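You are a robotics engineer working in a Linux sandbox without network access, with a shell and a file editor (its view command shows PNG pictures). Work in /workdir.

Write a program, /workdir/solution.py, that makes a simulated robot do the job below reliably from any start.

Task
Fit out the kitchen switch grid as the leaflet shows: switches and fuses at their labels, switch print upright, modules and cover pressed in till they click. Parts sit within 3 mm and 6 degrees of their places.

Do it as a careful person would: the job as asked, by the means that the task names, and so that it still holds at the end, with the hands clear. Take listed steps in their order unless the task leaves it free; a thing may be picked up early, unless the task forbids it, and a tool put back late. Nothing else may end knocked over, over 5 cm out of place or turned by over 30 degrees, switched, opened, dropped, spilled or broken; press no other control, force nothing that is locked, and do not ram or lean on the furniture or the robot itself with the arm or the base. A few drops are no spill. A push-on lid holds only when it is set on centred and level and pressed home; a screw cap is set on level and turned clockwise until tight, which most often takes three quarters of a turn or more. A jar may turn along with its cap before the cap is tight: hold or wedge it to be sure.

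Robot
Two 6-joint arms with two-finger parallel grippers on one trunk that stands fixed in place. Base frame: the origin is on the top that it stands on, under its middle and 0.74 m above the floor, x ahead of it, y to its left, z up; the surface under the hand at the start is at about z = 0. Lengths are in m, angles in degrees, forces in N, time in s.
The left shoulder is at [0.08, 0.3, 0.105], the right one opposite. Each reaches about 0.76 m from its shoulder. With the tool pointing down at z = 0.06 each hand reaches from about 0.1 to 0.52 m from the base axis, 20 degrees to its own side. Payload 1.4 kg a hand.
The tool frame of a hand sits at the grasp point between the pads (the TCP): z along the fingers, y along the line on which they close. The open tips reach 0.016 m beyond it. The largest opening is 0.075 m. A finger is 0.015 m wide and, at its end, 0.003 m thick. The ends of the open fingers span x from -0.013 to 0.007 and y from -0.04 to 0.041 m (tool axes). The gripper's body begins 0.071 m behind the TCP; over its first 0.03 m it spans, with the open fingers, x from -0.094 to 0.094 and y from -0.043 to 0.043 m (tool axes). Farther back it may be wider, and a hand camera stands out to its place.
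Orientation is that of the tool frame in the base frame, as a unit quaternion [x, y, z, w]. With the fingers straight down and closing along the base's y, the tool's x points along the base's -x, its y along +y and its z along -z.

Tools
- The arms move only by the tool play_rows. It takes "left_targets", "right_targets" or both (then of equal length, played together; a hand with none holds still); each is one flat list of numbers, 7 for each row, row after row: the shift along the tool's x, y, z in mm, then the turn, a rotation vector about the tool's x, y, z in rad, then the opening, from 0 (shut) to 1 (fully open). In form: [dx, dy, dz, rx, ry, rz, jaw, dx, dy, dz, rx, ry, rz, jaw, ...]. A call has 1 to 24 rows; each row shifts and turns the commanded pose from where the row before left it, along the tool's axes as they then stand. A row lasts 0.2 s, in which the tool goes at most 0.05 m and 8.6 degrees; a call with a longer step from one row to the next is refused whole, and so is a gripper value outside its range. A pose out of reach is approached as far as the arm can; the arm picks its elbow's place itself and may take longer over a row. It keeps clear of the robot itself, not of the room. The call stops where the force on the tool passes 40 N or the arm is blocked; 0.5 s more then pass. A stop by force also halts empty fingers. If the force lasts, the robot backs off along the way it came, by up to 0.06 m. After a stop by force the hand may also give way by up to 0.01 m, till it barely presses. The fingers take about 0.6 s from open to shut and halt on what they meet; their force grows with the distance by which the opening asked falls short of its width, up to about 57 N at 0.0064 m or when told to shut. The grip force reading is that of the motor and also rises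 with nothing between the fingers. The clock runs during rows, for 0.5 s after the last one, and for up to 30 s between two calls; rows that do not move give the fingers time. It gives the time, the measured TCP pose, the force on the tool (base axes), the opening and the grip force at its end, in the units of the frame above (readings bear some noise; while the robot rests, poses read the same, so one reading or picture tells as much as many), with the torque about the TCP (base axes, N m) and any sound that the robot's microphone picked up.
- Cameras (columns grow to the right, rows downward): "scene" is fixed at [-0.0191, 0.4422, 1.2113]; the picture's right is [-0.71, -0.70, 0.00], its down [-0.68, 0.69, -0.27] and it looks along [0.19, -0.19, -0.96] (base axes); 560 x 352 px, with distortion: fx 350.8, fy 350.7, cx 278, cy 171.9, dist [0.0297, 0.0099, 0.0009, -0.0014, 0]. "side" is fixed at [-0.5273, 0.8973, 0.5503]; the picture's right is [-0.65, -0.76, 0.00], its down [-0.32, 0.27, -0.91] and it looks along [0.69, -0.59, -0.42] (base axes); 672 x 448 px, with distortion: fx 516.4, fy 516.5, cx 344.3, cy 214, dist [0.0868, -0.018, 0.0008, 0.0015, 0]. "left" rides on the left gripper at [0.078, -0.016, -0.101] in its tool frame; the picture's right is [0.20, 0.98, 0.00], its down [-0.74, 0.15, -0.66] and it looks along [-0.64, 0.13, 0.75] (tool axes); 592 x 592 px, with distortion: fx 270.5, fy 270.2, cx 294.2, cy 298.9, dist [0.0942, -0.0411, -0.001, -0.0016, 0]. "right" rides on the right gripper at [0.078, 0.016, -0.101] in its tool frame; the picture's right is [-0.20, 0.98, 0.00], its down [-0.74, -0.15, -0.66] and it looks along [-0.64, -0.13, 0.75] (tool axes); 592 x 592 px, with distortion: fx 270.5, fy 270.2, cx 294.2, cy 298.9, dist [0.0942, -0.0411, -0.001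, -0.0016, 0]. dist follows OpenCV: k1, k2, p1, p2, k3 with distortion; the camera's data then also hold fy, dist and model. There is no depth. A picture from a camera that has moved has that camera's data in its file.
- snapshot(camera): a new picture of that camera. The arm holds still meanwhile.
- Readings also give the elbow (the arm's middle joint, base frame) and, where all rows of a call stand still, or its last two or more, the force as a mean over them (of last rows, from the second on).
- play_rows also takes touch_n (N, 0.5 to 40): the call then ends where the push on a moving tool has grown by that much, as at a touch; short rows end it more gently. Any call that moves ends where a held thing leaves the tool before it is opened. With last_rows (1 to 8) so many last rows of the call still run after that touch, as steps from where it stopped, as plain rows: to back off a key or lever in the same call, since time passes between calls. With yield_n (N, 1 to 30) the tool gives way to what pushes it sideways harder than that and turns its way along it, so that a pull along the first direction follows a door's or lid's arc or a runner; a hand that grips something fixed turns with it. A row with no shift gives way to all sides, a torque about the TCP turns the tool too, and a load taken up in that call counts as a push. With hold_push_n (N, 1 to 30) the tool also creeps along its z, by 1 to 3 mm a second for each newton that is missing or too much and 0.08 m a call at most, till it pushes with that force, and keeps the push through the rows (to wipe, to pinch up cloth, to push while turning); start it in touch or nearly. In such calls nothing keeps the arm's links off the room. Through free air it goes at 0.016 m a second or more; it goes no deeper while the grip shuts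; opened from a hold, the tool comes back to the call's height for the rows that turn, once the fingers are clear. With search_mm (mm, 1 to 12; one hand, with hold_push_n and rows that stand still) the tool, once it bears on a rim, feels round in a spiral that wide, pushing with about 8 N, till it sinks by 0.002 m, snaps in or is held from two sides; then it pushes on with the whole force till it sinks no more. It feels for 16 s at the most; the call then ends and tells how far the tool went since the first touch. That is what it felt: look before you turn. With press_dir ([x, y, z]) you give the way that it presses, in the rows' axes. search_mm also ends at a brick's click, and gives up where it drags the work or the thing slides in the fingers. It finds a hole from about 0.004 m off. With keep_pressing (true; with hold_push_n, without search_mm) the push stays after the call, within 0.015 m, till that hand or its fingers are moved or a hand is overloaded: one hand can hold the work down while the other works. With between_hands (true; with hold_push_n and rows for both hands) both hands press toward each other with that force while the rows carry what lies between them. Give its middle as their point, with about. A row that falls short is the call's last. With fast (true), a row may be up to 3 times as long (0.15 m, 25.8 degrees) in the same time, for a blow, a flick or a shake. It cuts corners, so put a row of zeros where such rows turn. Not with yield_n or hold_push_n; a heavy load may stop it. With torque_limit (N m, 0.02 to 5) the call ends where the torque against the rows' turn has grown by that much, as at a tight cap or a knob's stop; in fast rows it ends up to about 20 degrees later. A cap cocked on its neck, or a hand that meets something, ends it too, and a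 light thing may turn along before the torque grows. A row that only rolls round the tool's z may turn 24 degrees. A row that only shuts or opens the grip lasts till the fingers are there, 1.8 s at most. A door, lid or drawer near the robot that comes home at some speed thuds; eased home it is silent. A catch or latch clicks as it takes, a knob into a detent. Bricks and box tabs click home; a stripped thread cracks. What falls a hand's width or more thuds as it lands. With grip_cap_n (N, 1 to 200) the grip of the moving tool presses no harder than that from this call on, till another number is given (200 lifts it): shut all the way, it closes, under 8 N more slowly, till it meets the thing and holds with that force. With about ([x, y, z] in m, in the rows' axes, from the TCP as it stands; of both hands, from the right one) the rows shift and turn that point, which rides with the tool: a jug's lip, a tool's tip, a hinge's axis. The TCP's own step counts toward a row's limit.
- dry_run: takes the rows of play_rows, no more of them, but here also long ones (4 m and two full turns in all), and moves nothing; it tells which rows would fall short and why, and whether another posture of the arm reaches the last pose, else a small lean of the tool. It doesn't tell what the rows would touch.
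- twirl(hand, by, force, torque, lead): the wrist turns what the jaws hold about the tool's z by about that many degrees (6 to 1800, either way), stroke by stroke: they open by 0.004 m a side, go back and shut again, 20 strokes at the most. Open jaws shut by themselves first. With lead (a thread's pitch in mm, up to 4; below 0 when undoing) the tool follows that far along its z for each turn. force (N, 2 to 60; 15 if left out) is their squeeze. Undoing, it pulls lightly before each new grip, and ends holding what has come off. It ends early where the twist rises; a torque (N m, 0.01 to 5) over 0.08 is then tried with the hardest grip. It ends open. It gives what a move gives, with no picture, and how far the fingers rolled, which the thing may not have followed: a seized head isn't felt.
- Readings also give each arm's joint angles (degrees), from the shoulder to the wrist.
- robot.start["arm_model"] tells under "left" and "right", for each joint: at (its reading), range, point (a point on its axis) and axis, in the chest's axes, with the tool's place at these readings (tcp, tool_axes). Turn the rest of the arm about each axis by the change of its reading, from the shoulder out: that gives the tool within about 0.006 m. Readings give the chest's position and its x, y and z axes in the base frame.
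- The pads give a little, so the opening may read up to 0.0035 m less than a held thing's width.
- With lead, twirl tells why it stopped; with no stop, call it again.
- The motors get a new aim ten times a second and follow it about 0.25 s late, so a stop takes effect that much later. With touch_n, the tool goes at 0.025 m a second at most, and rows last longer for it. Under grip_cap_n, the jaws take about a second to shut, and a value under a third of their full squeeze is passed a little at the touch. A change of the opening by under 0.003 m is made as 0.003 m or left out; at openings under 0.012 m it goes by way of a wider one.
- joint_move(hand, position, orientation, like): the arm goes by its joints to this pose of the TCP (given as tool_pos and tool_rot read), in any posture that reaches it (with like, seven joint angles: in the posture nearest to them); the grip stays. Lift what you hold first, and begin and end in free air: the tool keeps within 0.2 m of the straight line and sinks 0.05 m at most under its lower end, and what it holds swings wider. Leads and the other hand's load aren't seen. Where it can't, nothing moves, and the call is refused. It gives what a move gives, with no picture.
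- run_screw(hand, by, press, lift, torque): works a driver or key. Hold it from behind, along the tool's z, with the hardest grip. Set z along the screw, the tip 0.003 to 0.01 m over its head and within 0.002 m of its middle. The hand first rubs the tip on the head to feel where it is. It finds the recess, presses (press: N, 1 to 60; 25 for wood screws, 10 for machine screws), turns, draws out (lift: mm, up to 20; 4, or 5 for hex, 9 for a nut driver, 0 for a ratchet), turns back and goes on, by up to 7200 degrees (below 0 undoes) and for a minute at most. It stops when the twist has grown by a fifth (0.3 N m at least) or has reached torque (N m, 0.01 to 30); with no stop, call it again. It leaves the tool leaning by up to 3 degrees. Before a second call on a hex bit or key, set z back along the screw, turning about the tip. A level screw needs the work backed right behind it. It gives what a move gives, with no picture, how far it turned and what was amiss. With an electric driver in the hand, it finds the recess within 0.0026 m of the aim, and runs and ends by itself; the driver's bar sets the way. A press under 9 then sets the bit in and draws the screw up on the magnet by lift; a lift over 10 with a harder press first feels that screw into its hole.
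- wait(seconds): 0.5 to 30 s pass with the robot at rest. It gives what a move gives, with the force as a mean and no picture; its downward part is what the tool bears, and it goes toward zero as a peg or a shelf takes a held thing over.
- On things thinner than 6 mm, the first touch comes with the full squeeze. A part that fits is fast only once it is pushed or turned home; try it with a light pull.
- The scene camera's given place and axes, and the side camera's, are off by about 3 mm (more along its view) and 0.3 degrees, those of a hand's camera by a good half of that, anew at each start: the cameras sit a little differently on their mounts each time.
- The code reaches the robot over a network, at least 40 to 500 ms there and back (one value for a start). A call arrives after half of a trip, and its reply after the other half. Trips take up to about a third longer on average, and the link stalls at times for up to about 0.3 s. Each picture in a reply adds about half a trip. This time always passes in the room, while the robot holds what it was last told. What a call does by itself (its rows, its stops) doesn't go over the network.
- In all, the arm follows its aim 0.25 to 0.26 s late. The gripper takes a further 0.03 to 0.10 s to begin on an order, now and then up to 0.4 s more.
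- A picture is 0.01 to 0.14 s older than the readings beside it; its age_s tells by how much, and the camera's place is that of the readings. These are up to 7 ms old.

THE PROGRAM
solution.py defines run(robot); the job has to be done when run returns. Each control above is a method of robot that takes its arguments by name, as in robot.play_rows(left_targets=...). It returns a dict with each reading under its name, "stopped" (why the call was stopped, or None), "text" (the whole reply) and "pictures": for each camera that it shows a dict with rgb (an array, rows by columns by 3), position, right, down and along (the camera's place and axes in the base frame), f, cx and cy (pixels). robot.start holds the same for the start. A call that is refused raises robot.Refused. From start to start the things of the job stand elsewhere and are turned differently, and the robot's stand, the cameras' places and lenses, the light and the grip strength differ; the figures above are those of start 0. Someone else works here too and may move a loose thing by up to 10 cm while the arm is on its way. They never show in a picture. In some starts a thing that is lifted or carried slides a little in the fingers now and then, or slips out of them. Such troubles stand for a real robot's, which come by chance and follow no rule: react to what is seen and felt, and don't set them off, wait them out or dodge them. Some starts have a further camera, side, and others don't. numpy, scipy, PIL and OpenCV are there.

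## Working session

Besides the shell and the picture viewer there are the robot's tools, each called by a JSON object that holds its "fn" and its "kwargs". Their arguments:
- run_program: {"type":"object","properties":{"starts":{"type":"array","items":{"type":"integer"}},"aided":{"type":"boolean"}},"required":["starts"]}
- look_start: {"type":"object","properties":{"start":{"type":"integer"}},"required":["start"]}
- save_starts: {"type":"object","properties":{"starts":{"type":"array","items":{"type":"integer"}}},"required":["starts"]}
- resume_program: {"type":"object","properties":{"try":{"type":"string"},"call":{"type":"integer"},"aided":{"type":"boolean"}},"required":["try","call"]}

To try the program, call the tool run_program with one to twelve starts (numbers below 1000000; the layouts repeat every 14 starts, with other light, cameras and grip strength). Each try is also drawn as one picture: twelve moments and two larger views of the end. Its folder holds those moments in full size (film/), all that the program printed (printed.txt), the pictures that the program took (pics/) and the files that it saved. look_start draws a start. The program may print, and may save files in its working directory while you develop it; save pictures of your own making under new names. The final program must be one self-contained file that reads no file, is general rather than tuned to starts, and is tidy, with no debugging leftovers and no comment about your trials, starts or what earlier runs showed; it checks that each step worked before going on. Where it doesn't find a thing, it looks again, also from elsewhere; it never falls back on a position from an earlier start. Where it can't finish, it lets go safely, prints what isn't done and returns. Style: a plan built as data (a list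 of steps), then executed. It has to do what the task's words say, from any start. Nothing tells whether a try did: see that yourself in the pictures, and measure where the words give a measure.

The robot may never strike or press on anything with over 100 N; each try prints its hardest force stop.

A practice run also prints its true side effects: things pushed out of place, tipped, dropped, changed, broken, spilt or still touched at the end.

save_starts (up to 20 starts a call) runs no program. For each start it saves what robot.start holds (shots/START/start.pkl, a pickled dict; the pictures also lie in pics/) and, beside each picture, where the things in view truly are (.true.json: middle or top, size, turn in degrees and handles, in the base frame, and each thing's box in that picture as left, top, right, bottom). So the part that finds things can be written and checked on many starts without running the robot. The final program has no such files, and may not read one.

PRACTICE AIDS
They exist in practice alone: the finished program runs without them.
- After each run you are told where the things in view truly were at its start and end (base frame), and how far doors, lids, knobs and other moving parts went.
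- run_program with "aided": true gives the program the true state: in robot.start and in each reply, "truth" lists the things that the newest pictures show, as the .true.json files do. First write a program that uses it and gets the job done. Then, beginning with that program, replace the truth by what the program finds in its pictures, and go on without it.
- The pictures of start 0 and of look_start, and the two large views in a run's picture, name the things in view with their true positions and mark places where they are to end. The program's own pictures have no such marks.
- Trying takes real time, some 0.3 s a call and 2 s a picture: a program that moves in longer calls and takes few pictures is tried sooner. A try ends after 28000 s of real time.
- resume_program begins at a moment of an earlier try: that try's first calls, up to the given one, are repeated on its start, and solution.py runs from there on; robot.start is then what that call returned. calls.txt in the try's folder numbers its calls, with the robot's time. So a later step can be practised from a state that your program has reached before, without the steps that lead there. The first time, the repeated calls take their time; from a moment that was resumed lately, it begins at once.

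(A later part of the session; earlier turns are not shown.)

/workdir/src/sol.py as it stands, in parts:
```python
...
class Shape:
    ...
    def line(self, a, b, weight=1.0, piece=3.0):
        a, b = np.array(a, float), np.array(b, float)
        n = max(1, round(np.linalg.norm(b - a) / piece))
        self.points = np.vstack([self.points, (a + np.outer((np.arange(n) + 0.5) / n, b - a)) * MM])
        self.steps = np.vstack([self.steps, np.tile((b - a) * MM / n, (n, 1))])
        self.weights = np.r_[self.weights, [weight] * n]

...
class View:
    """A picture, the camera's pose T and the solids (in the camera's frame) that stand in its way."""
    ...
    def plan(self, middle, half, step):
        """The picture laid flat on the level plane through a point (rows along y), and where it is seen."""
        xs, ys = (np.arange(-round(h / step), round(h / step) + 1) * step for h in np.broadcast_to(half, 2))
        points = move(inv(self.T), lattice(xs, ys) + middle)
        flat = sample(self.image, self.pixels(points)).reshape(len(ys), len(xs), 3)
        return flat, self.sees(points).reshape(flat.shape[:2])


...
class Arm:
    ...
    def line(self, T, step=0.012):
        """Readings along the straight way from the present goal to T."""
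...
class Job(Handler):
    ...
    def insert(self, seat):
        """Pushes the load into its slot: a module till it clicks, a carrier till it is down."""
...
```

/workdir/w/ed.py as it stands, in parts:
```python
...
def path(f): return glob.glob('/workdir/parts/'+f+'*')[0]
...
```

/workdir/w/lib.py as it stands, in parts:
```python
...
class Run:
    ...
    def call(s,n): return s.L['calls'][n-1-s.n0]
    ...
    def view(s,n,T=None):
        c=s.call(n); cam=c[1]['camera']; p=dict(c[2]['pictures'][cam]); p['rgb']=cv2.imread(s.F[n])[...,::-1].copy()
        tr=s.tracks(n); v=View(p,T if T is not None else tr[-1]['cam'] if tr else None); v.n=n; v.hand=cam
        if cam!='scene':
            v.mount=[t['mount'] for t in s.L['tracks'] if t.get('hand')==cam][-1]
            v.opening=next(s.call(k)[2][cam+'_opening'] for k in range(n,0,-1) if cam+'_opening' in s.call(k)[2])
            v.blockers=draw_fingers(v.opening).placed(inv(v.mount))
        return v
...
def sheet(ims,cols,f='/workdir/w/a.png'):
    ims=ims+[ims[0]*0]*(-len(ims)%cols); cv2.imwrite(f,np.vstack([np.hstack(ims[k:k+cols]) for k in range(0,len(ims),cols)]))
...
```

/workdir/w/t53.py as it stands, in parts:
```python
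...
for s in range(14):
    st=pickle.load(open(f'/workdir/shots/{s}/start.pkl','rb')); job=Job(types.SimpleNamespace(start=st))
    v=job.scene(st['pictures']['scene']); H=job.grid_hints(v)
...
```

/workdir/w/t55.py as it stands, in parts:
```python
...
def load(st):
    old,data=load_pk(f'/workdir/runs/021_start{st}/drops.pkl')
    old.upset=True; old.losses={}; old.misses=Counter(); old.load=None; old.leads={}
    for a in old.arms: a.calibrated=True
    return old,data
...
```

View /workdir/w/b.png

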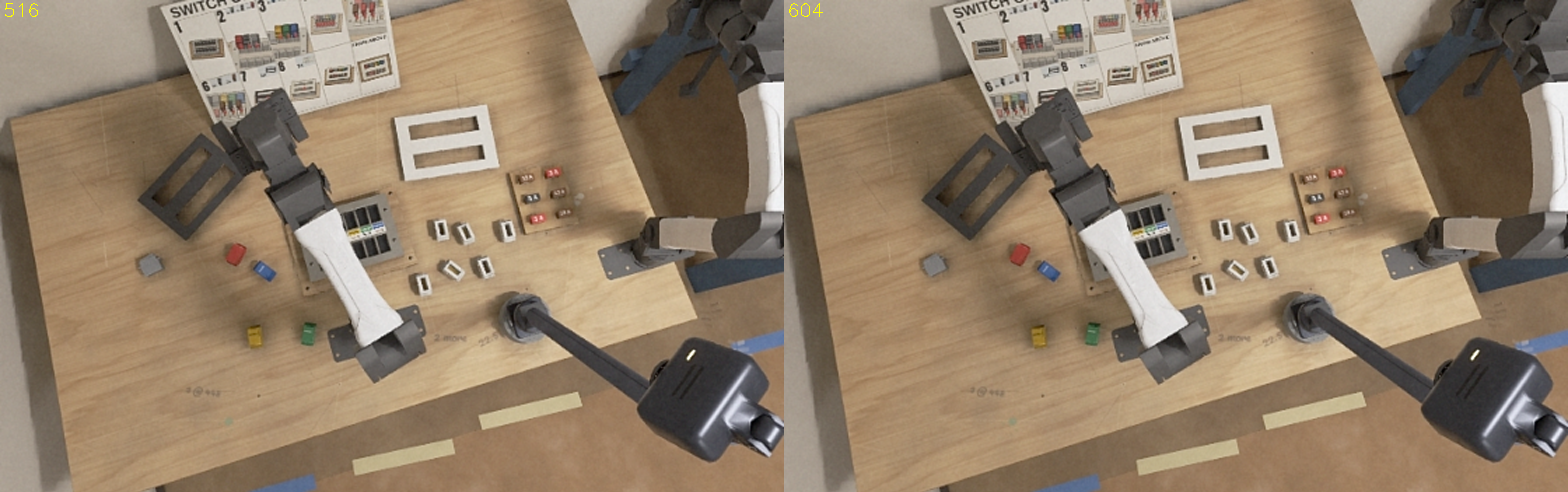

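View /workdir/w/a.png

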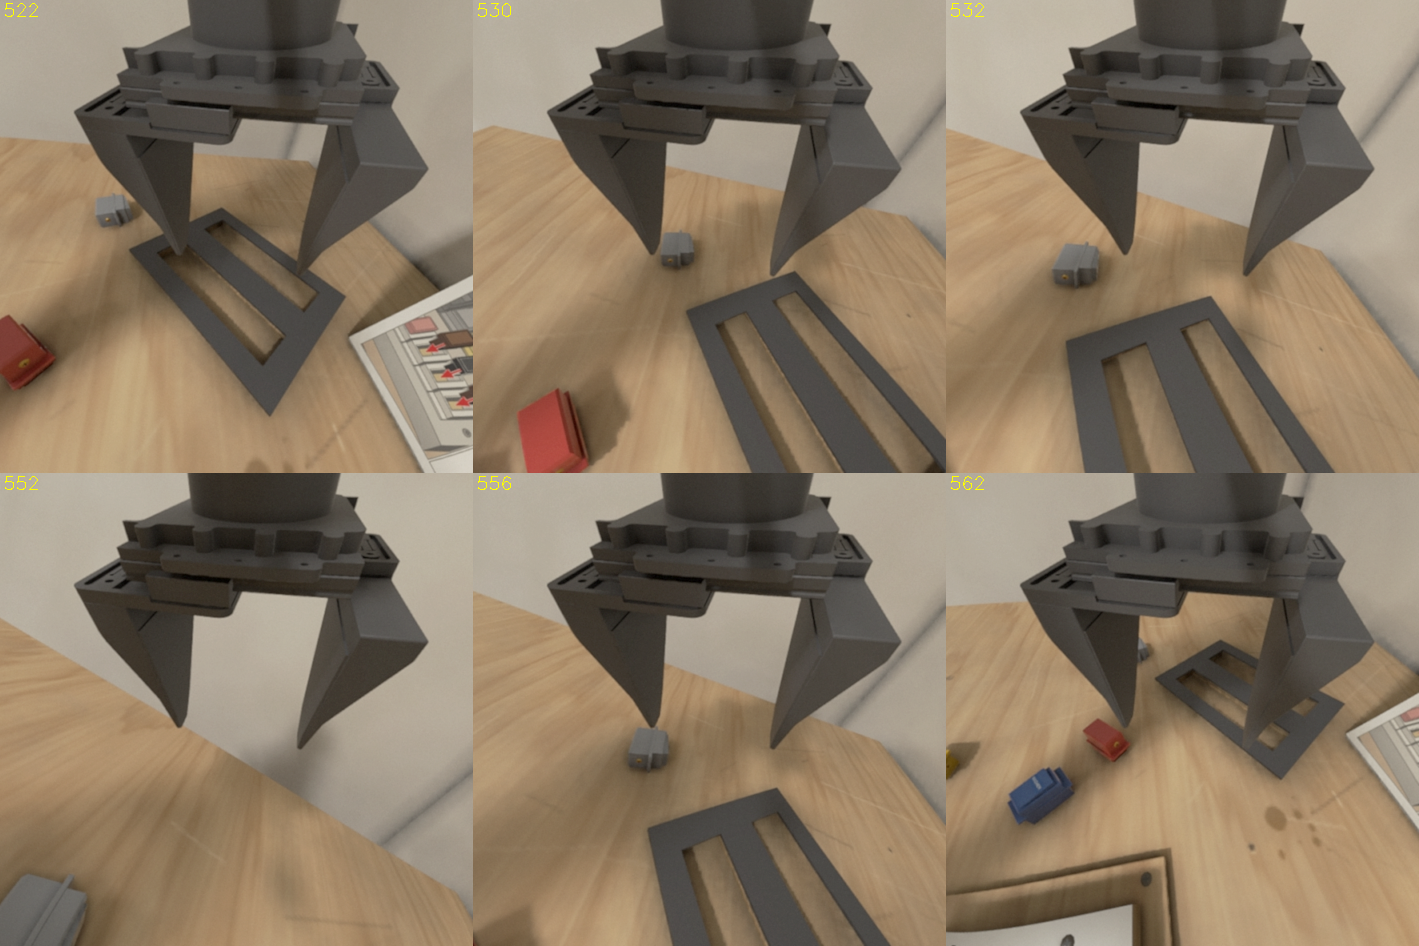

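```bash
cd /workdir/w; cat > t56.py <<'E'
from lib import *
ims=[]
for s in range(14):
    st=pickle.load(open(f'/workdir/shots/{s}/start.pkl','rb')); v=View(st['pictures']['scene'])
    flat,seen=v.plan(np.array([0.5,0.1,0.0]),(0.3,0.8),0.004)
    im=np.ascontiguousarray((flat*seen[...,None])[...,::-1].astype(np.uint8).transpose(1,0,2)[::-1,::-1])
    for x in (0.5,0.55,0.6): r=int(round((0.8-x)/0.004)); cv2.line(im,(0,r),(im.shape[1],r),(0,255,0) if x==.55 else (255,0,0),1)
    cv2.putText(im,str(s),(3,16),0,.6,(0,255,255),1); ims.append(im)
sheet(ims,3)
E
python3 t56.py; cd ..;python3 - <<'E'
import sys; sys.path.insert(0,'w')
from lib import *
R=Run(23,26)
for n in range(604,645):
    c=R.call(n)
    if c[0]=='play_rows': print(n,c[2]['t'],c[2]['left_tool_pos'],c[2]['left_contact_force'],c[2].get('heard'))
E
```

```text
605 1614.7 [0.3547, -0.1007, 0.1507] [-1.3, 2.3, -1.6] None
606 1616.7 [0.2829, -0.1618, 0.1174] [-2.8, 3.0, -1.3] None
608 1620.7 [0.1995, -0.094, 0.1187] [2.3, -2.3, 1.3] None
610 1626.5 [0.3823, 0.123, 0.1248] [1.1, 0.5, -0.8] None
612 1630.1 [0.1805, -0.0537, 0.1223] [-0.3, -0.9, 0.8] None
614 1635.1 [0.3805, -0.0563, 0.1229] [-3.0, 1.0, -2.3] None
616 1640.6 [0.1955, 0.2933, 0.124] [2.0, -0.3, 0.3] None
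618 1647.0 [0.2064, -0.1714, 0.1341] [0.1, 0.1, 0.4] None
619 1648.8 [0.1449, -0.2184, 0.1204] [-1.5, 3.5, -1.4] None
621 1654.3 [0.3936, -0.2152, 0.1254] [0.6, -1.3, 0.8] None
623 1660.7 [0.6098, 0.4065, 0.1245] [4.8, 0.8, 2.1] None
624 1666.3 [0.1348, 0.8044, 0.1241] [0.8, -0.5, 0.1] None
625 1667.5 [0.134, 0.8026, 0.1236] [0.3, 3.8, 1.0] None
627 1671.9 [0.3796, 0.8099, 0.1307] [-0.8, -1.8, 0.5] None
629 1677.7 [0.3764, 0.2929, 0.1214] [1.7, 0.8, -0.1] None
631 1683.8 [0.3719, 0.6503, 0.123] [-1.5, -2.5, -1.8] None
633 1688.9 [0.14, 0.6445, 0.1278] [0.3, 1.7, 0.4] None
635 1692.8 [0.3805, 0.4711, 0.1233] [-2.6, -0.6, -0.6] None
637 1696.3 [0.3027, 0.5292, 0.1242] [1.3, 1.3, 0.8] None
639 1704.1 [0.1434, 0.482, 0.1313] [0.3, 1.6, 1.0] None
640 1705.3 [0.1433, 0.482, 0.1312] [-0.1, 0.2, 1.1] None
642 1714.5 [0.1657, 0.5042, 0.142] [-0.3, -1.6, -1.8] None
643 1718.1 [0.185, 0.5465, 0.1271] [-1.0, -1.3, -1.3] None
```

View /workdir/w/a.png

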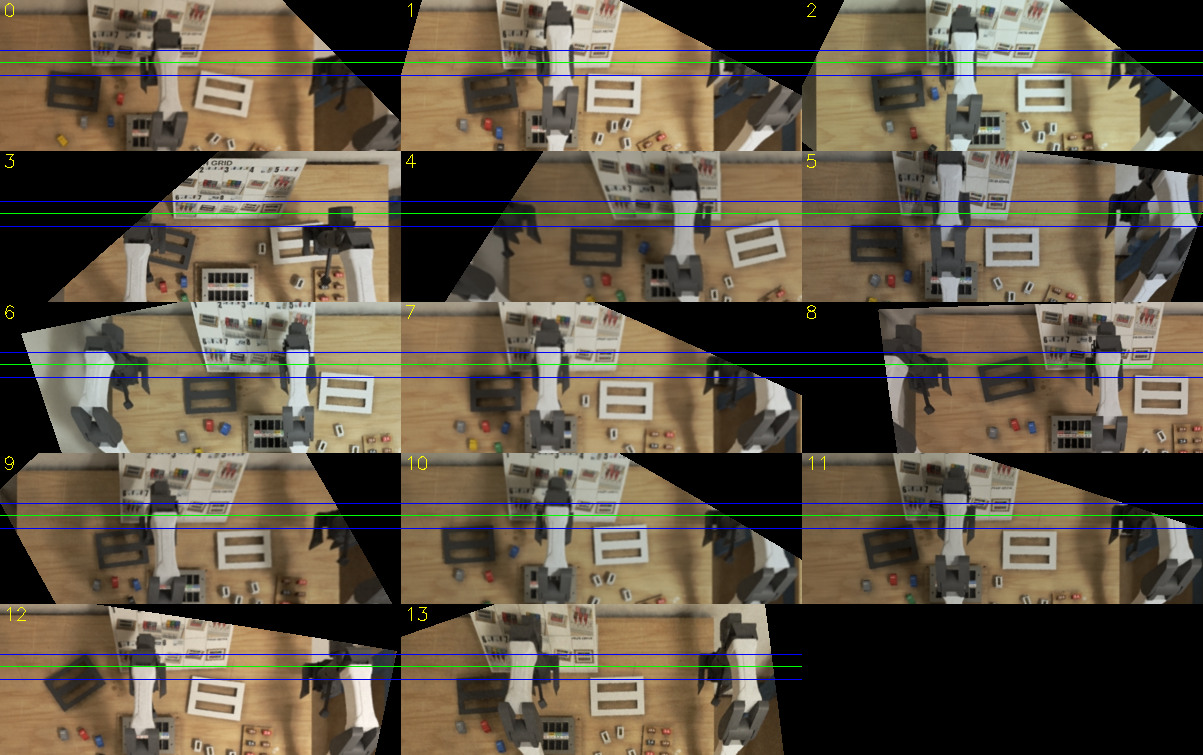

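```bash
cd /workdir; sed -n '/^\[862\] === step 14/,/^\[1019\]/p' runs/023_start20/log.txt | grep -v "errors\|genuine" | cut -c1-150 | head -75;  python3 w/ov.py 23:20 864,866,868,873,876,930 3 2.5 200,130,400,330
```

```text
[862] === step 14 t 1560.8 real 2104 fit the hob's 3 A fuse carrier
[862]   sighted 847 3 A fuse carrier [ 154.28 -584.46   23.19] 0 0.7696
[862]   sighted 847 3 A fuse carrier [ 250.68 -633.39   21.82] 0 0.5816
[864]   sighted 864 3 A fuse carrier [ 251.27 -632.2    22.23] 0 0.5974
[864]   sighted 864 3 A fuse carrier [ 250.95 -631.68   23.2 ] 0 0.5883
[866]   askew 0.6259 [-3.12  1.75 -1.71  3.28  6.16 -1.59]
[866]   second 866 0.6259 6.715 [-3.12  1.75 -1.71  3.28  6.16 -1.59]
[866] 3 A fuse carrier [ 0.25 -0.63  0.01] -175.6887 ('right', np.float64(0.3758946929415493), 0) [-0.11  0.05  0.99]
[868]   measure part 868 0.54 [-2.03  0.16  0.72  0.33  1.8  -1.21] ('at', array([ 256.17, -633.57,    6.63]), np.float64(-176.8))
[868] pick 0.0025 2.1381
[872] opening 0.031 [-0.7  0.7  0.7] [-0.19  0.   -0.08 -0.    0.29 -0.  ]
[873] gauge 0.55 [ -1.18   0.1    1.68  -0.07 -30.6    0.4 ] 0.031
[877] drift 0.0
[877]   measure grid 877 0.56 [-0.8  -0.54 -0.17 -0.18 -0.01  0.28] 
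[877] miss [-0.11 -0.12 19.21 -0.93  0.04  0.15]
[881] drift 0.0
[881]   measure grid 881 0.56 [ 0.8   0.67 -0.24  0.12 -0.09 -0.08] 
[881] miss [ 0.13  0.82  0.79  0.   -0.18  0.17]
[886] drift 0.2
[886]   measure grid 886 0.55 [-0.85 -0.56 -0.06 -0.08  0.08  0.23] 
[886] miss [-1.23 -0.58 -0.14 -0.36  0.16 -0.1 ]
[890] drift 0.0
[890]   measure grid 890 0.55 [ 0.33  0.24 -0.04  0.04 -0.08 -0.1 ] 
[890] miss [ 0.32  0.99 -0.19  0.1  -0.29  0.72]
[893] drift 0.2
[893]   measure grid 893 0.56 [-0.27 -0.35 -0.45 -0.09  0.04  0.15] 
[893] miss [-0.45 -0.38  0.6  -0.21  0.21 -0.17]
[894]     [ 2.36 -1.17 16.33 -0.39 -0.8   0.06] [ 1.7 -5.3  6.5] 11
[894]     [ 2.36 -1.17 16.33 -0.39 -0.8   0.06] [ 1.7 -5.3  6.5] 0
[896] drift 0.0
[896]   measure grid 896 0.53 [-0.25 -0.32  0.32 -0.01 -0.05  0.12] 
[896] miss [ 1.14  0.96  4.53 -0.09 -0.95  0.2 ]
[901] drift 0.0
[901]   measure grid 901 0.54 [ 0.41  0.24 -0.13  0.03  0.   -0.11] 
[901] miss [-0.14  0.22  0.83  0.01 -0.01  0.12]
[902]     [ 1.94 -1.01 16.26 -0.57 -0.78  0.15] [ 0.7 -3.4  6.5] 11
[902]     [ 1.94 -1.01 16.26 -0.57 -0.78  0.15] [ 0.7 -3.4  6.5] 0
[904] drift 0.0
[904]   measure grid 904 0.55 [-0.31 -0.03 -0.15  0.03  0.04  0.15] 
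[904] miss [ 2.99 -0.48  3.54 -0.34 -0.87 -0.14]
[912] drift 0.6
[912]   measure grid 912 0.56 [ 0.64  0.19 -0.   -0.02  0.08 -0.1 ] 
[912] miss [-0.16 -0.56 -0.2  -0.03  0.04  0.15]
[913]     [ 3.93 -1.12 16.31 -0.38 -1.59 -0.19] [ 1.8 -3.6  4.9] 11
[913]     [ 3.93 -1.12 16.31 -0.38 -1.59 -0.19] [ 1.8 -3.6  4.9] 0
[915] drift 0.6
[915]   measure grid 915 0.56 [-0.54 -0.04 -0.23 -0.04  0.04  0.16] 
[915] miss [ 0.22 -2.31  4.41 -0.27 -1.2  -0.54]
[917] drift 0.4472
[917]   measure grid 917 0.56 [-0.3   0.02  0.01  0.05  0.01 -0.08] 
[917] miss [ 0.07  0.14  0.23 -0.1  -0.03 -0.08]
[918]     [ 1.97  0.43 16.47 -0.26 -0.75 -0.1 ] [-0.7 -3.4  7.8] 11
[918]     [ 1.97  0.43 16.47 -0.26 -0.75 -0.1 ] [-0.7 -3.4  7.8] 0
[920] drift 0.6
[920]   measure grid 920 0.55 [-0.26 -0.02 -0.11  0.04  0.04  0.14] 
[920] miss [ 0.77  0.95  2.28 -0.3  -0.12  0.05]
[926] drift 0.4472
[926]   measure grid 926 0.57 [-0.09  0.14 -0.12  0.03  0.02  0.13] 
[926] miss [ 0.01  0.35 -0.33 -0.23  0.18  0.37]
[927]     [ 2.37 -0.75 16.81 -0.35 -0.9   0.13] [-0.1 -3.9  7.1] 11
[927]     [ 2.37 -0.75 16.81 -0.35 -0.9   0.13] [-0.1 -3.9  7.1] 0
[928] TROUBLE the 3 A fuse carrier does not go in
[931] gauge 0.53 [-4.93  0.01 -3.86 -0.29 -3.54  0.47] 0.0304
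[931] === step 14 t 1641.3 real 2231 fit the hob's 3 A fuse carrier
[934] drift 0.2
[934]   measure grid 934 0.55 [-0.19 -0.16 -0.29 -0.12  0.05  0.15] 
[934] miss [-2.68  0.06 15.   -0.18  0.83 -0.05]
[942] drift 0.2
[942]   measure grid 942 0.54 [-0.21 -0.38 -0.17 -0.05  0.05  0.11] 
[942] miss [-0.17  0.73 -0.26 -0.02  0.1   0.12]
[950] drift 0.2
[950]   measure grid 950 0.54 [ 0.12  0.29 -0.03 -0.01  0.04  0.01] 
[950] miss [-0.67  0.67 -0.32 -0.04  0.14  0.15]
[952] drift 0.2
[952]   measure grid 952 0.54 [ 0.51  0.45 -0.13  0.02  0.01 -0.1 ] Traceback (most recent call last):
  File "/workdir/w/ov.py", line 9, in <module>
    f=F[n]; im=cv2.imread(f); im=(255*(im/255)**.8).astype(np.uint8); im=cv2.resize(im,None,fx=sc,fy=sc,interpolation=cv2.INTER_CUBIC)
      ~^^^
KeyError: 876
```

View /workdir/w/a.png

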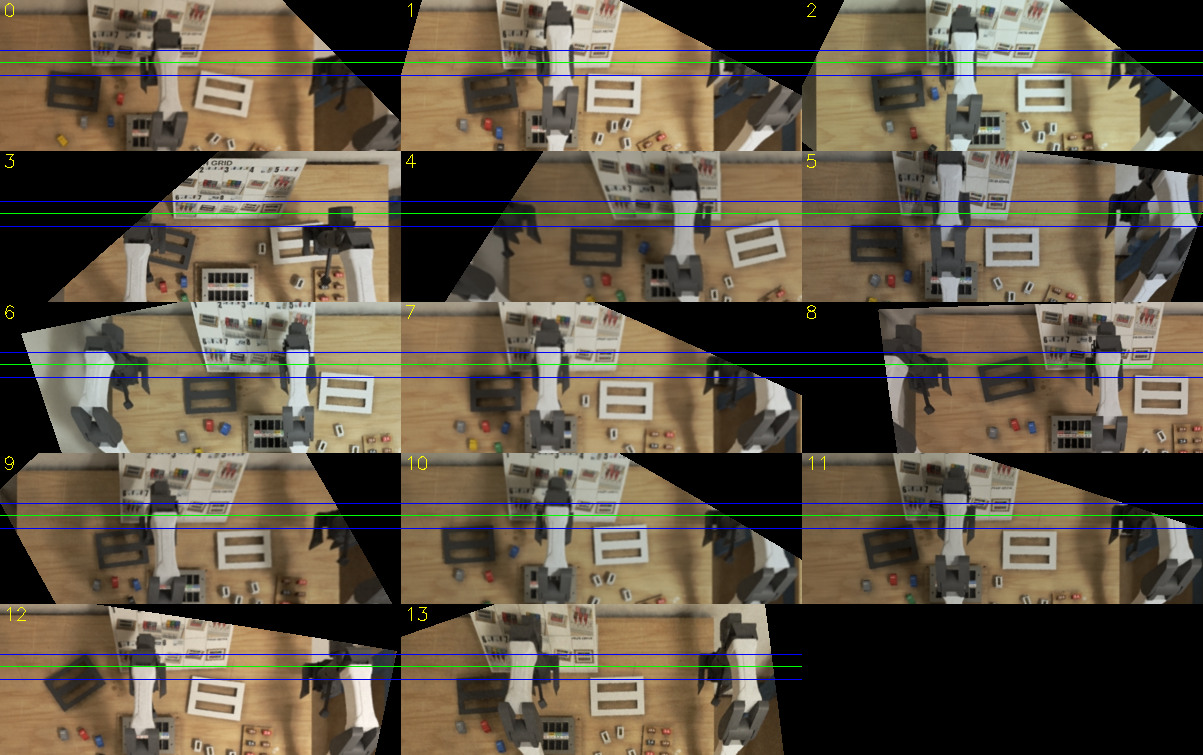

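```bash
cd /workdir; python3 w/ov.py 23:20 864,866,868,873,877,931 3 2.5 200,150,400,350
```

```text
(no output)
```

View /workdir/w/a.png

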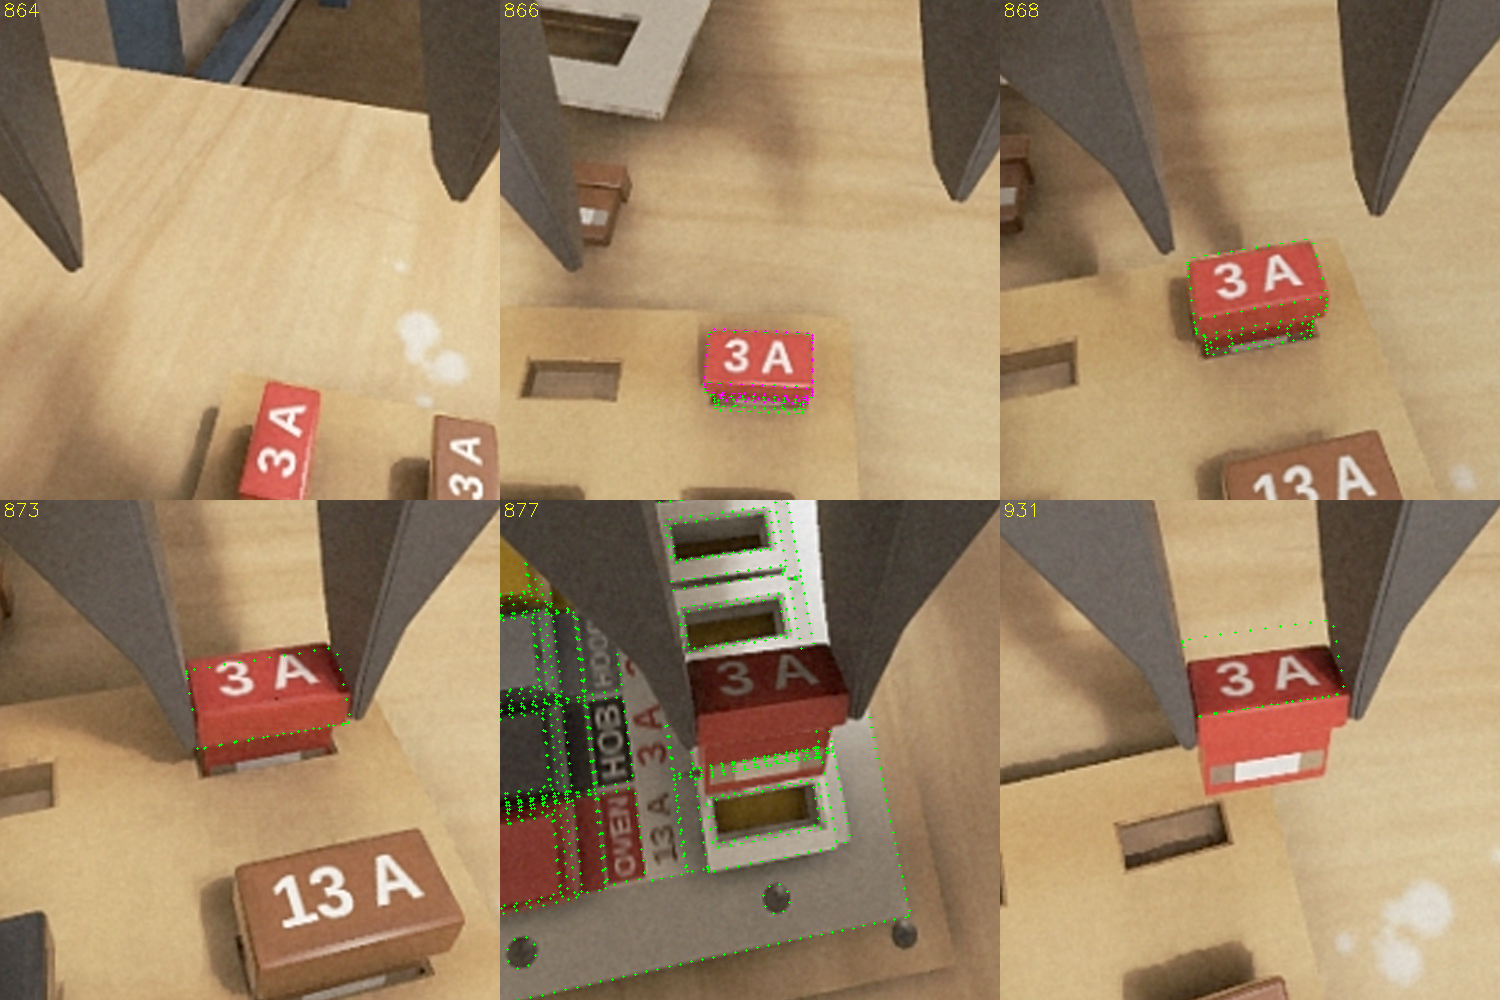

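```bash
cd /workdir; python3 - <<'E'
import sys; sys.path.insert(0,'w')
from lib import *
R=Run(23,20)
for rng in (range(172,192),range(355,377),range(776,796)):
    for n in rng:
        c=R.call(n)
        if c[0]=='play_rows':
            h='left' if 'left_targets' in c[1] else 'right'; r=c[2]
            M=Rotation.from_quat(r[h+'_tool_rot']).as_matrix()
            print(n,h,len(c[1][h+'_targets'])//7,r[h+'_tool_pos'],r[h+'_contact_force'],'z',M[:,2],'x',M[:,0],r[h+'_joint angles'],r['stopped'] and 'STOP')
        else: print(n,c[0])
    print()
E
sed -n '/^\[350\]/,/^\[376\]/p;/^\[772\]/,/^\[795\]/p' runs/023_start20/log.txt | grep -v "errors\|genuine" | cut -c1-150
```

```text
172 left 12 [0.2462, 0.1879, 0.0566] [0.1, 0.1, 0.9] z [-0.22  0.19 -0.96] x [-0.64  0.71  0.29] [35.1, 15.5, 0.0, 108.1, 73.2, 92.0, -12.1] None
173 snapshot
174 left 3 [0.246, 0.1893, 0.0428] [0.3, -0.5, 0.9] z [-0.23  0.2  -0.95] x [-0.64  0.71  0.3 ] [34.8, 16.9, 0.0, 109.9, 70.7, 92.0, -12.2] None
175 left 3 [0.2454, 0.1889, 0.0274] [-0.2, 0.6, 2.9] z [-0.22  0.2  -0.95] x [-0.63  0.71  0.3 ] [35.2, 18.2, 0.0, 112.0, 67.2, 92.3, -12.3] None
176 left 1 [0.2455, 0.1889, 0.0272] [1.5, 0.4, 4.8] z [-0.22  0.21 -0.95] x [-0.63  0.72  0.3 ] [35.3, 18.2, 0.0, 112.0, 67.2, 92.3, -12.7] None
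177 left 1 [0.2451, 0.189, 0.0273] [-0.7, 1.5, 5.2] z [-0.22  0.21 -0.95] x [-0.63  0.72  0.3 ] [35.3, 18.3, 0.0, 112.0, 67.3, 92.3, -12.6] None
178 left 1 [0.2453, 0.1888, 0.0271] [1.6, 0.8, 6.3] z [-0.22  0.21 -0.95] x [-0.63  0.71  0.3 ] [35.3, 18.3, 0.0, 112.0, 67.2, 92.3, -12.6] None
179 left 1 [0.2452, 0.1892, 0.0271] [-1.2, 1.6, 7.6] z [-0.22  0.21 -0.95] x [-0.63  0.71  0.3 ] [35.2, 18.3, 0.0, 112.0, 67.3, 92.3, -12.6] None
180 left 1 [0.2453, 0.1893, 0.027] [-0.5, 0.5, 8.1] z [-0.22  0.21 -0.95] x [-0.63  0.71  0.3 ] [35.2, 18.3, 0.0, 112.0, 67.2, 92.3, -12.6] None
181 left 1 [0.2429, 0.1898, 0.0271] [-1.3, -0.2, 7.7] z [-0.24  0.21 -0.95] x [-0.63  0.71  0.31] [35.2, 18.6, 0.0, 112.0, 67.8, 91.9, -12.6] None
182 left 1 [0.2424, 0.1894, 0.027] [-1.7, -0.1, 8.5] z [-0.24  0.21 -0.95] x [-0.63  0.71  0.32] [35.3, 18.7, 0.0, 112.0, 67.8, 91.9, -12.4] None
183 left 1 [0.2419, 0.1889, 0.0273] [0.2, -1.1, 9.0] z [-0.24  0.2  -0.95] x [-0.63  0.71  0.31] [35.1, 18.7, 0.0, 111.9, 68.0, 91.5, -12.4] None
184 snapshot
185 left 4 [0.2423, 0.1913, 0.0584] [-1.4, 1.7, -1.2] z [-0.24  0.21 -0.95] x [-0.64  0.7   0.32] [35.0, 15.8, 0.0, 108.1, 74.5, 92.2, -12.1] None
186 left 24 [0.2871, 0.0527, 0.1056] [-0.2, 0.8, 0.5] z [-0.22 -0.18 -0.96] x [-0.73 -0.62  0.28] [32.8, 19.7, 0.0, 90.2, 75.7, 74.5, 72.3] None
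187 left 8 [0.2862, 0.046, 0.0345] [0.1, -0.7, 0.5] z [-0.24 -0.2  -0.95] x [-0.65 -0.69  0.31] [32.8, 23.2, 0.0, 102.8, 59.5, 72.5, 78.6] None
188 snapshot
189 left 1 [0.2872, 0.0458, 0.0323] [2.6, -1.8, -0.6] z [-0.23 -0.21 -0.95] x [-0.66 -0.68  0.31] [32.6, 23.1, 0.0, 103.4, 58.3, 72.3, 77.7] None
190 left 4 [0.2858, 0.0451, 0.0277] [0.6, 0.8, 0.8] z [-0.23 -0.21 -0.95] x [-0.66 -0.68  0.31] [32.9, 23.1, 0.0, 104.5, 56.8, 72.3, 78.0] None
191 left 2 [0.2858, 0.0453, 0.0268] [1.1, -0.8, 2.7] z [-0.23 -0.21 -0.95] x [-0.66 -0.68  0.31] [32.9, 23.2, 0.0, 104.6, 56.8, 72.4, 78.0] None

355 left 24 [0.3151, 0.0654, 0.1196] [-1.4, 3.0, -0.4] z [ 0.24  0.18 -0.95] x [0.36 0.9  0.26] [56.8, 20.5, 0.0, 85.9, 74.7, 107.6, -56.0] None
356 left 10 [0.2678, 0.0282, 0.0585] [0.0, -0.6, 0.8] z [ 0.26  0.29 -0.92] x [0.66 0.63 0.39] [68.9, 28.4, 0.0, 91.7, 70.9, 110.6, -65.1] None
357 snapshot
358 left 2 [0.2701, 0.0309, 0.0528] [-0.1, -0.6, 3.0] z [ 0.28  0.3  -0.91] x [0.66 0.63 0.41] [68.8, 28.8, 0.0, 92.9, 69.7, 111.7, -65.2] None
359 left 4 [0.2722, 0.0339, 0.0383] [-1.0, -0.7, 6.7] z [ 0.28  0.32 -0.91] x [0.66 0.62 0.42] [68.6, 30.0, 0.0, 94.9, 67.1, 112.4, -65.3] None
360 left 2 [0.2722, 0.0341, 0.0378] [-0.8, -1.5, 8.4] z [ 0.28  0.32 -0.9 ] x [0.66 0.62 0.43] [68.6, 30.1, 0.0, 95.0, 67.0, 112.4, -65.2] None
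361 left 2 [0.272, 0.0347, 0.0377] [-2.1, -0.4, 10.1] z [ 0.29  0.32 -0.9 ] x [0.66 0.62 0.43] [68.6, 30.1, 0.0, 95.1, 67.0, 112.6, -65.2] None
362 left 2 [0.272, 0.035, 0.0376] [-0.9, -4.8, 12.3] z [ 0.29  0.32 -0.9 ] x [0.66 0.62 0.44] [68.7, 30.1, 0.0, 95.3, 66.9, 112.9, -65.2] None
363 left 2 [0.2723, 0.0356, 0.0376] [-0.8, -0.9, 9.5] z [ 0.3   0.33 -0.9 ] x [0.66 0.61 0.44] [68.8, 30.2, 0.0, 95.4, 66.9, 113.2, -65.2] None
364 left 2 [0.273, 0.0374, 0.0373] [-0.8, -2.0, 9.1] z [ 0.3   0.33 -0.89] x [0.66 0.61 0.45] [68.8, 30.2, 0.0, 95.7, 66.9, 113.7, -65.2] None
365 left 2 [0.2731, 0.0375, 0.0373] [-0.7, 0.0, 9.7] z [ 0.3   0.34 -0.89] x [0.66 0.61 0.45] [68.8, 30.2, 0.0, 95.7, 66.9, 113.8, -65.2] None
366 left 2 [0.2737, 0.0374, 0.0373] [-1.1, 1.6, 8.3] z [ 0.3   0.34 -0.89] x [0.66 0.61 0.45] [68.7, 30.3, 0.0, 95.5, 67.0, 113.7, -65.2] None
367 left 1 [0.2731, 0.0381, 0.0368] [-1.2, -1.1, 8.9] z [ 0.3   0.34 -0.89] x [0.65 0.61 0.45] [68.7, 30.5, 0.0, 95.4, 67.2, 113.7, -64.9] None
368 snapshot
369 left 5 [0.2739, 0.0385, 0.0689] [-0.3, 0.3, -0.6] z [ 0.29  0.34 -0.89] x [0.65 0.62 0.44] [68.4, 28.1, 0.0, 91.2, 73.6, 113.4, -65.0] None
370 left 24 [0.1977, 0.0535, 0.1237] [0.6, -1.2, 1.5] z [-0.04 -0.67 -0.74] x [-0.02  0.74 -0.67] [48.9, -19.8, 0.0, 126.9, 40.1, 61.7, -32.2] None
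371 left 6 [0.1926, 0.0539, 0.0467] [0.7, 0.1, 0.5] z [-0.06 -0.65 -0.75] x [-0.04  0.76 -0.65] [49.6, -14.9, 0.0, 141.0, 22.5, 61.8, -31.1] None
372 snapshot
373 left 1 [0.1987, 0.0545, 0.0448] [-0.1, -1.3, -1.9] z [-0.04 -0.66 -0.75] x [-0.02  0.75 -0.66] [49.2, -15.2, 0.0, 142.1, 20.6, 62.6, -32.5] None
374 left 1 [0.2012, 0.0527, 0.0473] [-1.1, -0.1, -1.5] z [-0.03 -0.67 -0.74] x [-0.02  0.74 -0.67] [49.0, -15.5, 0.0, 142.0, 20.0, 62.6, -32.3] None
375 left 4 [0.202, 0.0478, 0.0432] [-0.1, 1.5, 3.7] z [-0.02 -0.68 -0.73] x [-0.02  0.73 -0.68] [49.4, -14.6, 0.0, 143.0, 17.0, 62.5, -31.4] None
376 left 2 [0.202, 0.0476, 0.0428] [-0.5, 2.5, 6.2] z [-0.02 -0.68 -0.73] x [-0.02  0.73 -0.68] [49.4, -14.5, 0.0, 143.1, 16.8, 62.4, -31.5] None

776 snapshot
777 right 3 [0.299, -0.5014, 0.0408] [0.3, 0.2, 1.9] z [ 0.53 -0.08 -0.84] x [-0.82  0.2  -0.54] [-46.6, -3.1, 0.0, 129.8, 26.6, 70.7, -28.9] None
778 right 3 [0.2994, -0.5027, 0.0222] [-0.1, 0.8, 0.8] z [ 0.52 -0.08 -0.85] x [-0.82  0.2  -0.53] [-46.5, -0.7, 0.0, 132.0, 22.3, 71.0, -28.8] None
779 right 1 [0.2992, -0.503, 0.022] [-0.3, -0.3, 0.6] z [ 0.53 -0.08 -0.85] x [-0.82  0.21 -0.53] [-46.6, -0.7, 0.0, 132.1, 22.1, 71.0, -28.6] None
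780 snapshot
781 right 4 [0.299, -0.5015, 0.0534] [-0.7, 0.3, -1.4] z [ 0.53 -0.09 -0.85] x [-0.82  0.21 -0.53] [-46.3, -4.2, 0.0, 127.6, 29.9, 71.3, -28.2] None
782 right 24 [0.3343, -0.4121, 0.1293] [1.7, -0.3, 1.6] z [-0.   -0.45 -0.89] x [-0.28 -0.86  0.44] [0.2, 3.9, 0.0, 108.1, 68.3, 116.9, -73.5] None
783 right 10 [0.3131, -0.4084, 0.0594] [0.6, -0.7, 1.2] z [-0.02 -0.59 -0.81] x [-0.07 -0.81  0.59] [5.5, 6.0, 0.0, 127.6, 51.4, 125.7, -78.5] None
784 snapshot
785 right 1 [0.3128, -0.409, 0.0559] [0.4, -0.6, 1.1] z [-0.02 -0.59 -0.81] x [-0.07 -0.81  0.59] [5.4, 6.6, 0.0, 128.0, 50.7, 125.7, -78.5] STOP
786 right 24 [0.3124, -0.5021, 0.1171] [2.5, -0.3, 1.6] z [ 0.33 -0.07 -0.94] x [-0.94  0.01 -0.33] [-38.6, 2.6, 0.0, 103.4, 56.4, 81.2, -36.2] None
787 right 8 [0.2983, -0.5024, 0.0673] [0.3, 0.6, 0.0] z [ 0.52 -0.08 -0.85] x [-0.82  0.21 -0.53] [-46.6, -4.8, 0.0, 124.7, 33.9, 71.0, -28.5] None
788 joint_move
789 snapshot
790 right 24 [0.3202, -0.4117, 0.1281] [1.7, 0.0, 0.9] z [-0.02 -0.51 -0.86] x [-0.15 -0.85  0.51] [2.3, 1.4, 0.0, 113.0, 68.4, 120.7, -77.8] None
791 right 8 [0.3138, -0.4105, 0.0557] [-0.2, -0.1, 0.5] z [-0.02 -0.55 -0.83] x [-0.08 -0.83  0.55] [3.9, 5.9, 0.0, 127.3, 50.9, 123.3, -79.8] None
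792 snapshot
793 right 1 [0.3134, -0.411, 0.0508] [0.7, -0.2, 2.5] z [-0.03 -0.56 -0.83] x [-0.07 -0.82  0.56] [4.0, 6.7, 0.0, 127.9, 49.8, 123.9, -79.9] None
794 right 5 [0.3161, -0.4137, 0.0482] [0.4, -1.7, 8.3] z [-0.01 -0.58 -0.82] x [-0.06 -0.81  0.58] [4.0, 7.2, 0.0, 128.8, 47.8, 125.1, -80.9] None
795 right 2 [0.3158, -0.4134, 0.0476] [1.1, -2.5, 9.8] z [-0.02 -0.57 -0.82] x [-0.06 -0.82  0.57] [4.0, 7.2, 0.0, 128.8, 47.8, 124.8, -80.9] None

[350]   askew 0.4389 [ 0.2  -1.54  0.31 -0.17 -0.15 -0.01]
[350]   second 350 0.4392 -1.1126 [-1.29 -1.37  0.5  -0.15  0.    0.02]
[350] hood switch [0.29 0.05 0.01] -135.1739 None [-0.71 -0.7   0.1 ]
[350] relay 3.777 ('left', 60, 0.0344, array([0.2 , 0.04, 0.  ]), array([0., 0., 1.]))
[357]   measure part 357 0.46 [-0.58  0.96 -0.36  0.3  -0.04 -0.03] ('at', array([293.57,  52.97,  10.72]), np.float64(-135.5))
[357] pick 0.0003 0.3293
[367] opening 0.0325 [-1.2 -1.1  8.9] [-14.2    0.     5.15  -0.    -3.64  -0.  ]
[368] gauge 0.39 [ 5.63  0.06  4.26 -0.23 -0.13  0.28] 0.0325
[372] drift 0.5657
[376] set down [ 4.49  3.66  1.3   0.4  -1.07  0.53] [-0.5  2.5  6.2]
[772]   askew 0.5239 [-0.01  0.97 -0.39  0.47  0.81 -0.59]
[772]   second 772 0.5162 -1.7957 [ 2.25  0.81 -0.17  0.25 -0.    0.03]
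[772] fuse module [ 0.34 -0.51  0.01] -7.5374 None [-0.99  0.13  0.1 ]
[772] relay 2.8957 ('right', -50, 0.0344, array([ 0.32, -0.4 ,  0.  ]), array([0., 0., 1.]))
[776]   measure part 776 0.64 [-0.45 -0.72 -0.64 -0.33  0.24 -0.24] ('at', array([ 341.38, -506.37,   10.15]), np.float64(-8.9))
[776] pick 0.003 0.7939
[779] opening 0.0332 [-0.3 -0.3  0.6] [ 0.92  0.    1.46  0.   -0.18 -0.  ]
[780] gauge 0.66 [-0.46  0.06 -0.05 -0.08  0.18 -0.04] 0.0332
[784] drift 0.4
[785] STOPPED stopped in row 1 (right hand): the force on the tool passed its limit at 40 N (the readings are from after the stop); the commanded pose
[785] TROUBLE stopped in row 1 (right hand): the force on the tool passed its limit at 40 N (the readings are from after the stop); the commanded pose
[789] gauge 0.61 [ 0.19 -0.02 -0.21 -0.01  2.76 -0.06] 0.0332
[789] === step 8 t 1446.6 real 1958 fit the hob's fuse module
[792] drift 0.5657
[795] set down [-2.84 -2.33  4.1   0.23  1.33  0.73] [ 1.1 -2.5  9.8]
```

```bash
cd /workdir && ls && cat cfg.json && wc -l parts/* && cat build.py && cat solution.py
```

```text
build.py
cfg.json
parts
pics
runs
shots
solution.py
src
start0
w
{"drop":[1,3,5,8,13,17,19]}
  113 parts/10_geometry.py
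  185 parts/20_shapes.py
  227 parts/30_vision.py
  201 parts/40_things.py
  238 parts/50_arm.py
  226 parts/60_eyes.py
  283 parts/65_finder.py
  268 parts/70_job.py
  245 parts/80_plan.py
 1986 total
import glob,sys
src=''.join(open(f).read() for f in sorted(glob.glob('/workdir/parts/[0-9]*.py')))
open('/workdir/src/sol.py','w').write(src)
if 'final' in sys.argv: open('/workdir/solution.py','w').write(src)
else: open('/workdir/solution.py','w').write("import sys; sys.path.insert(0,'/workdir/src')\nfrom harness import run\n")
print(src.count('\n'),'lines')
import sys; sys.path.insert(0,'/workdir/src')
from harness import run
```

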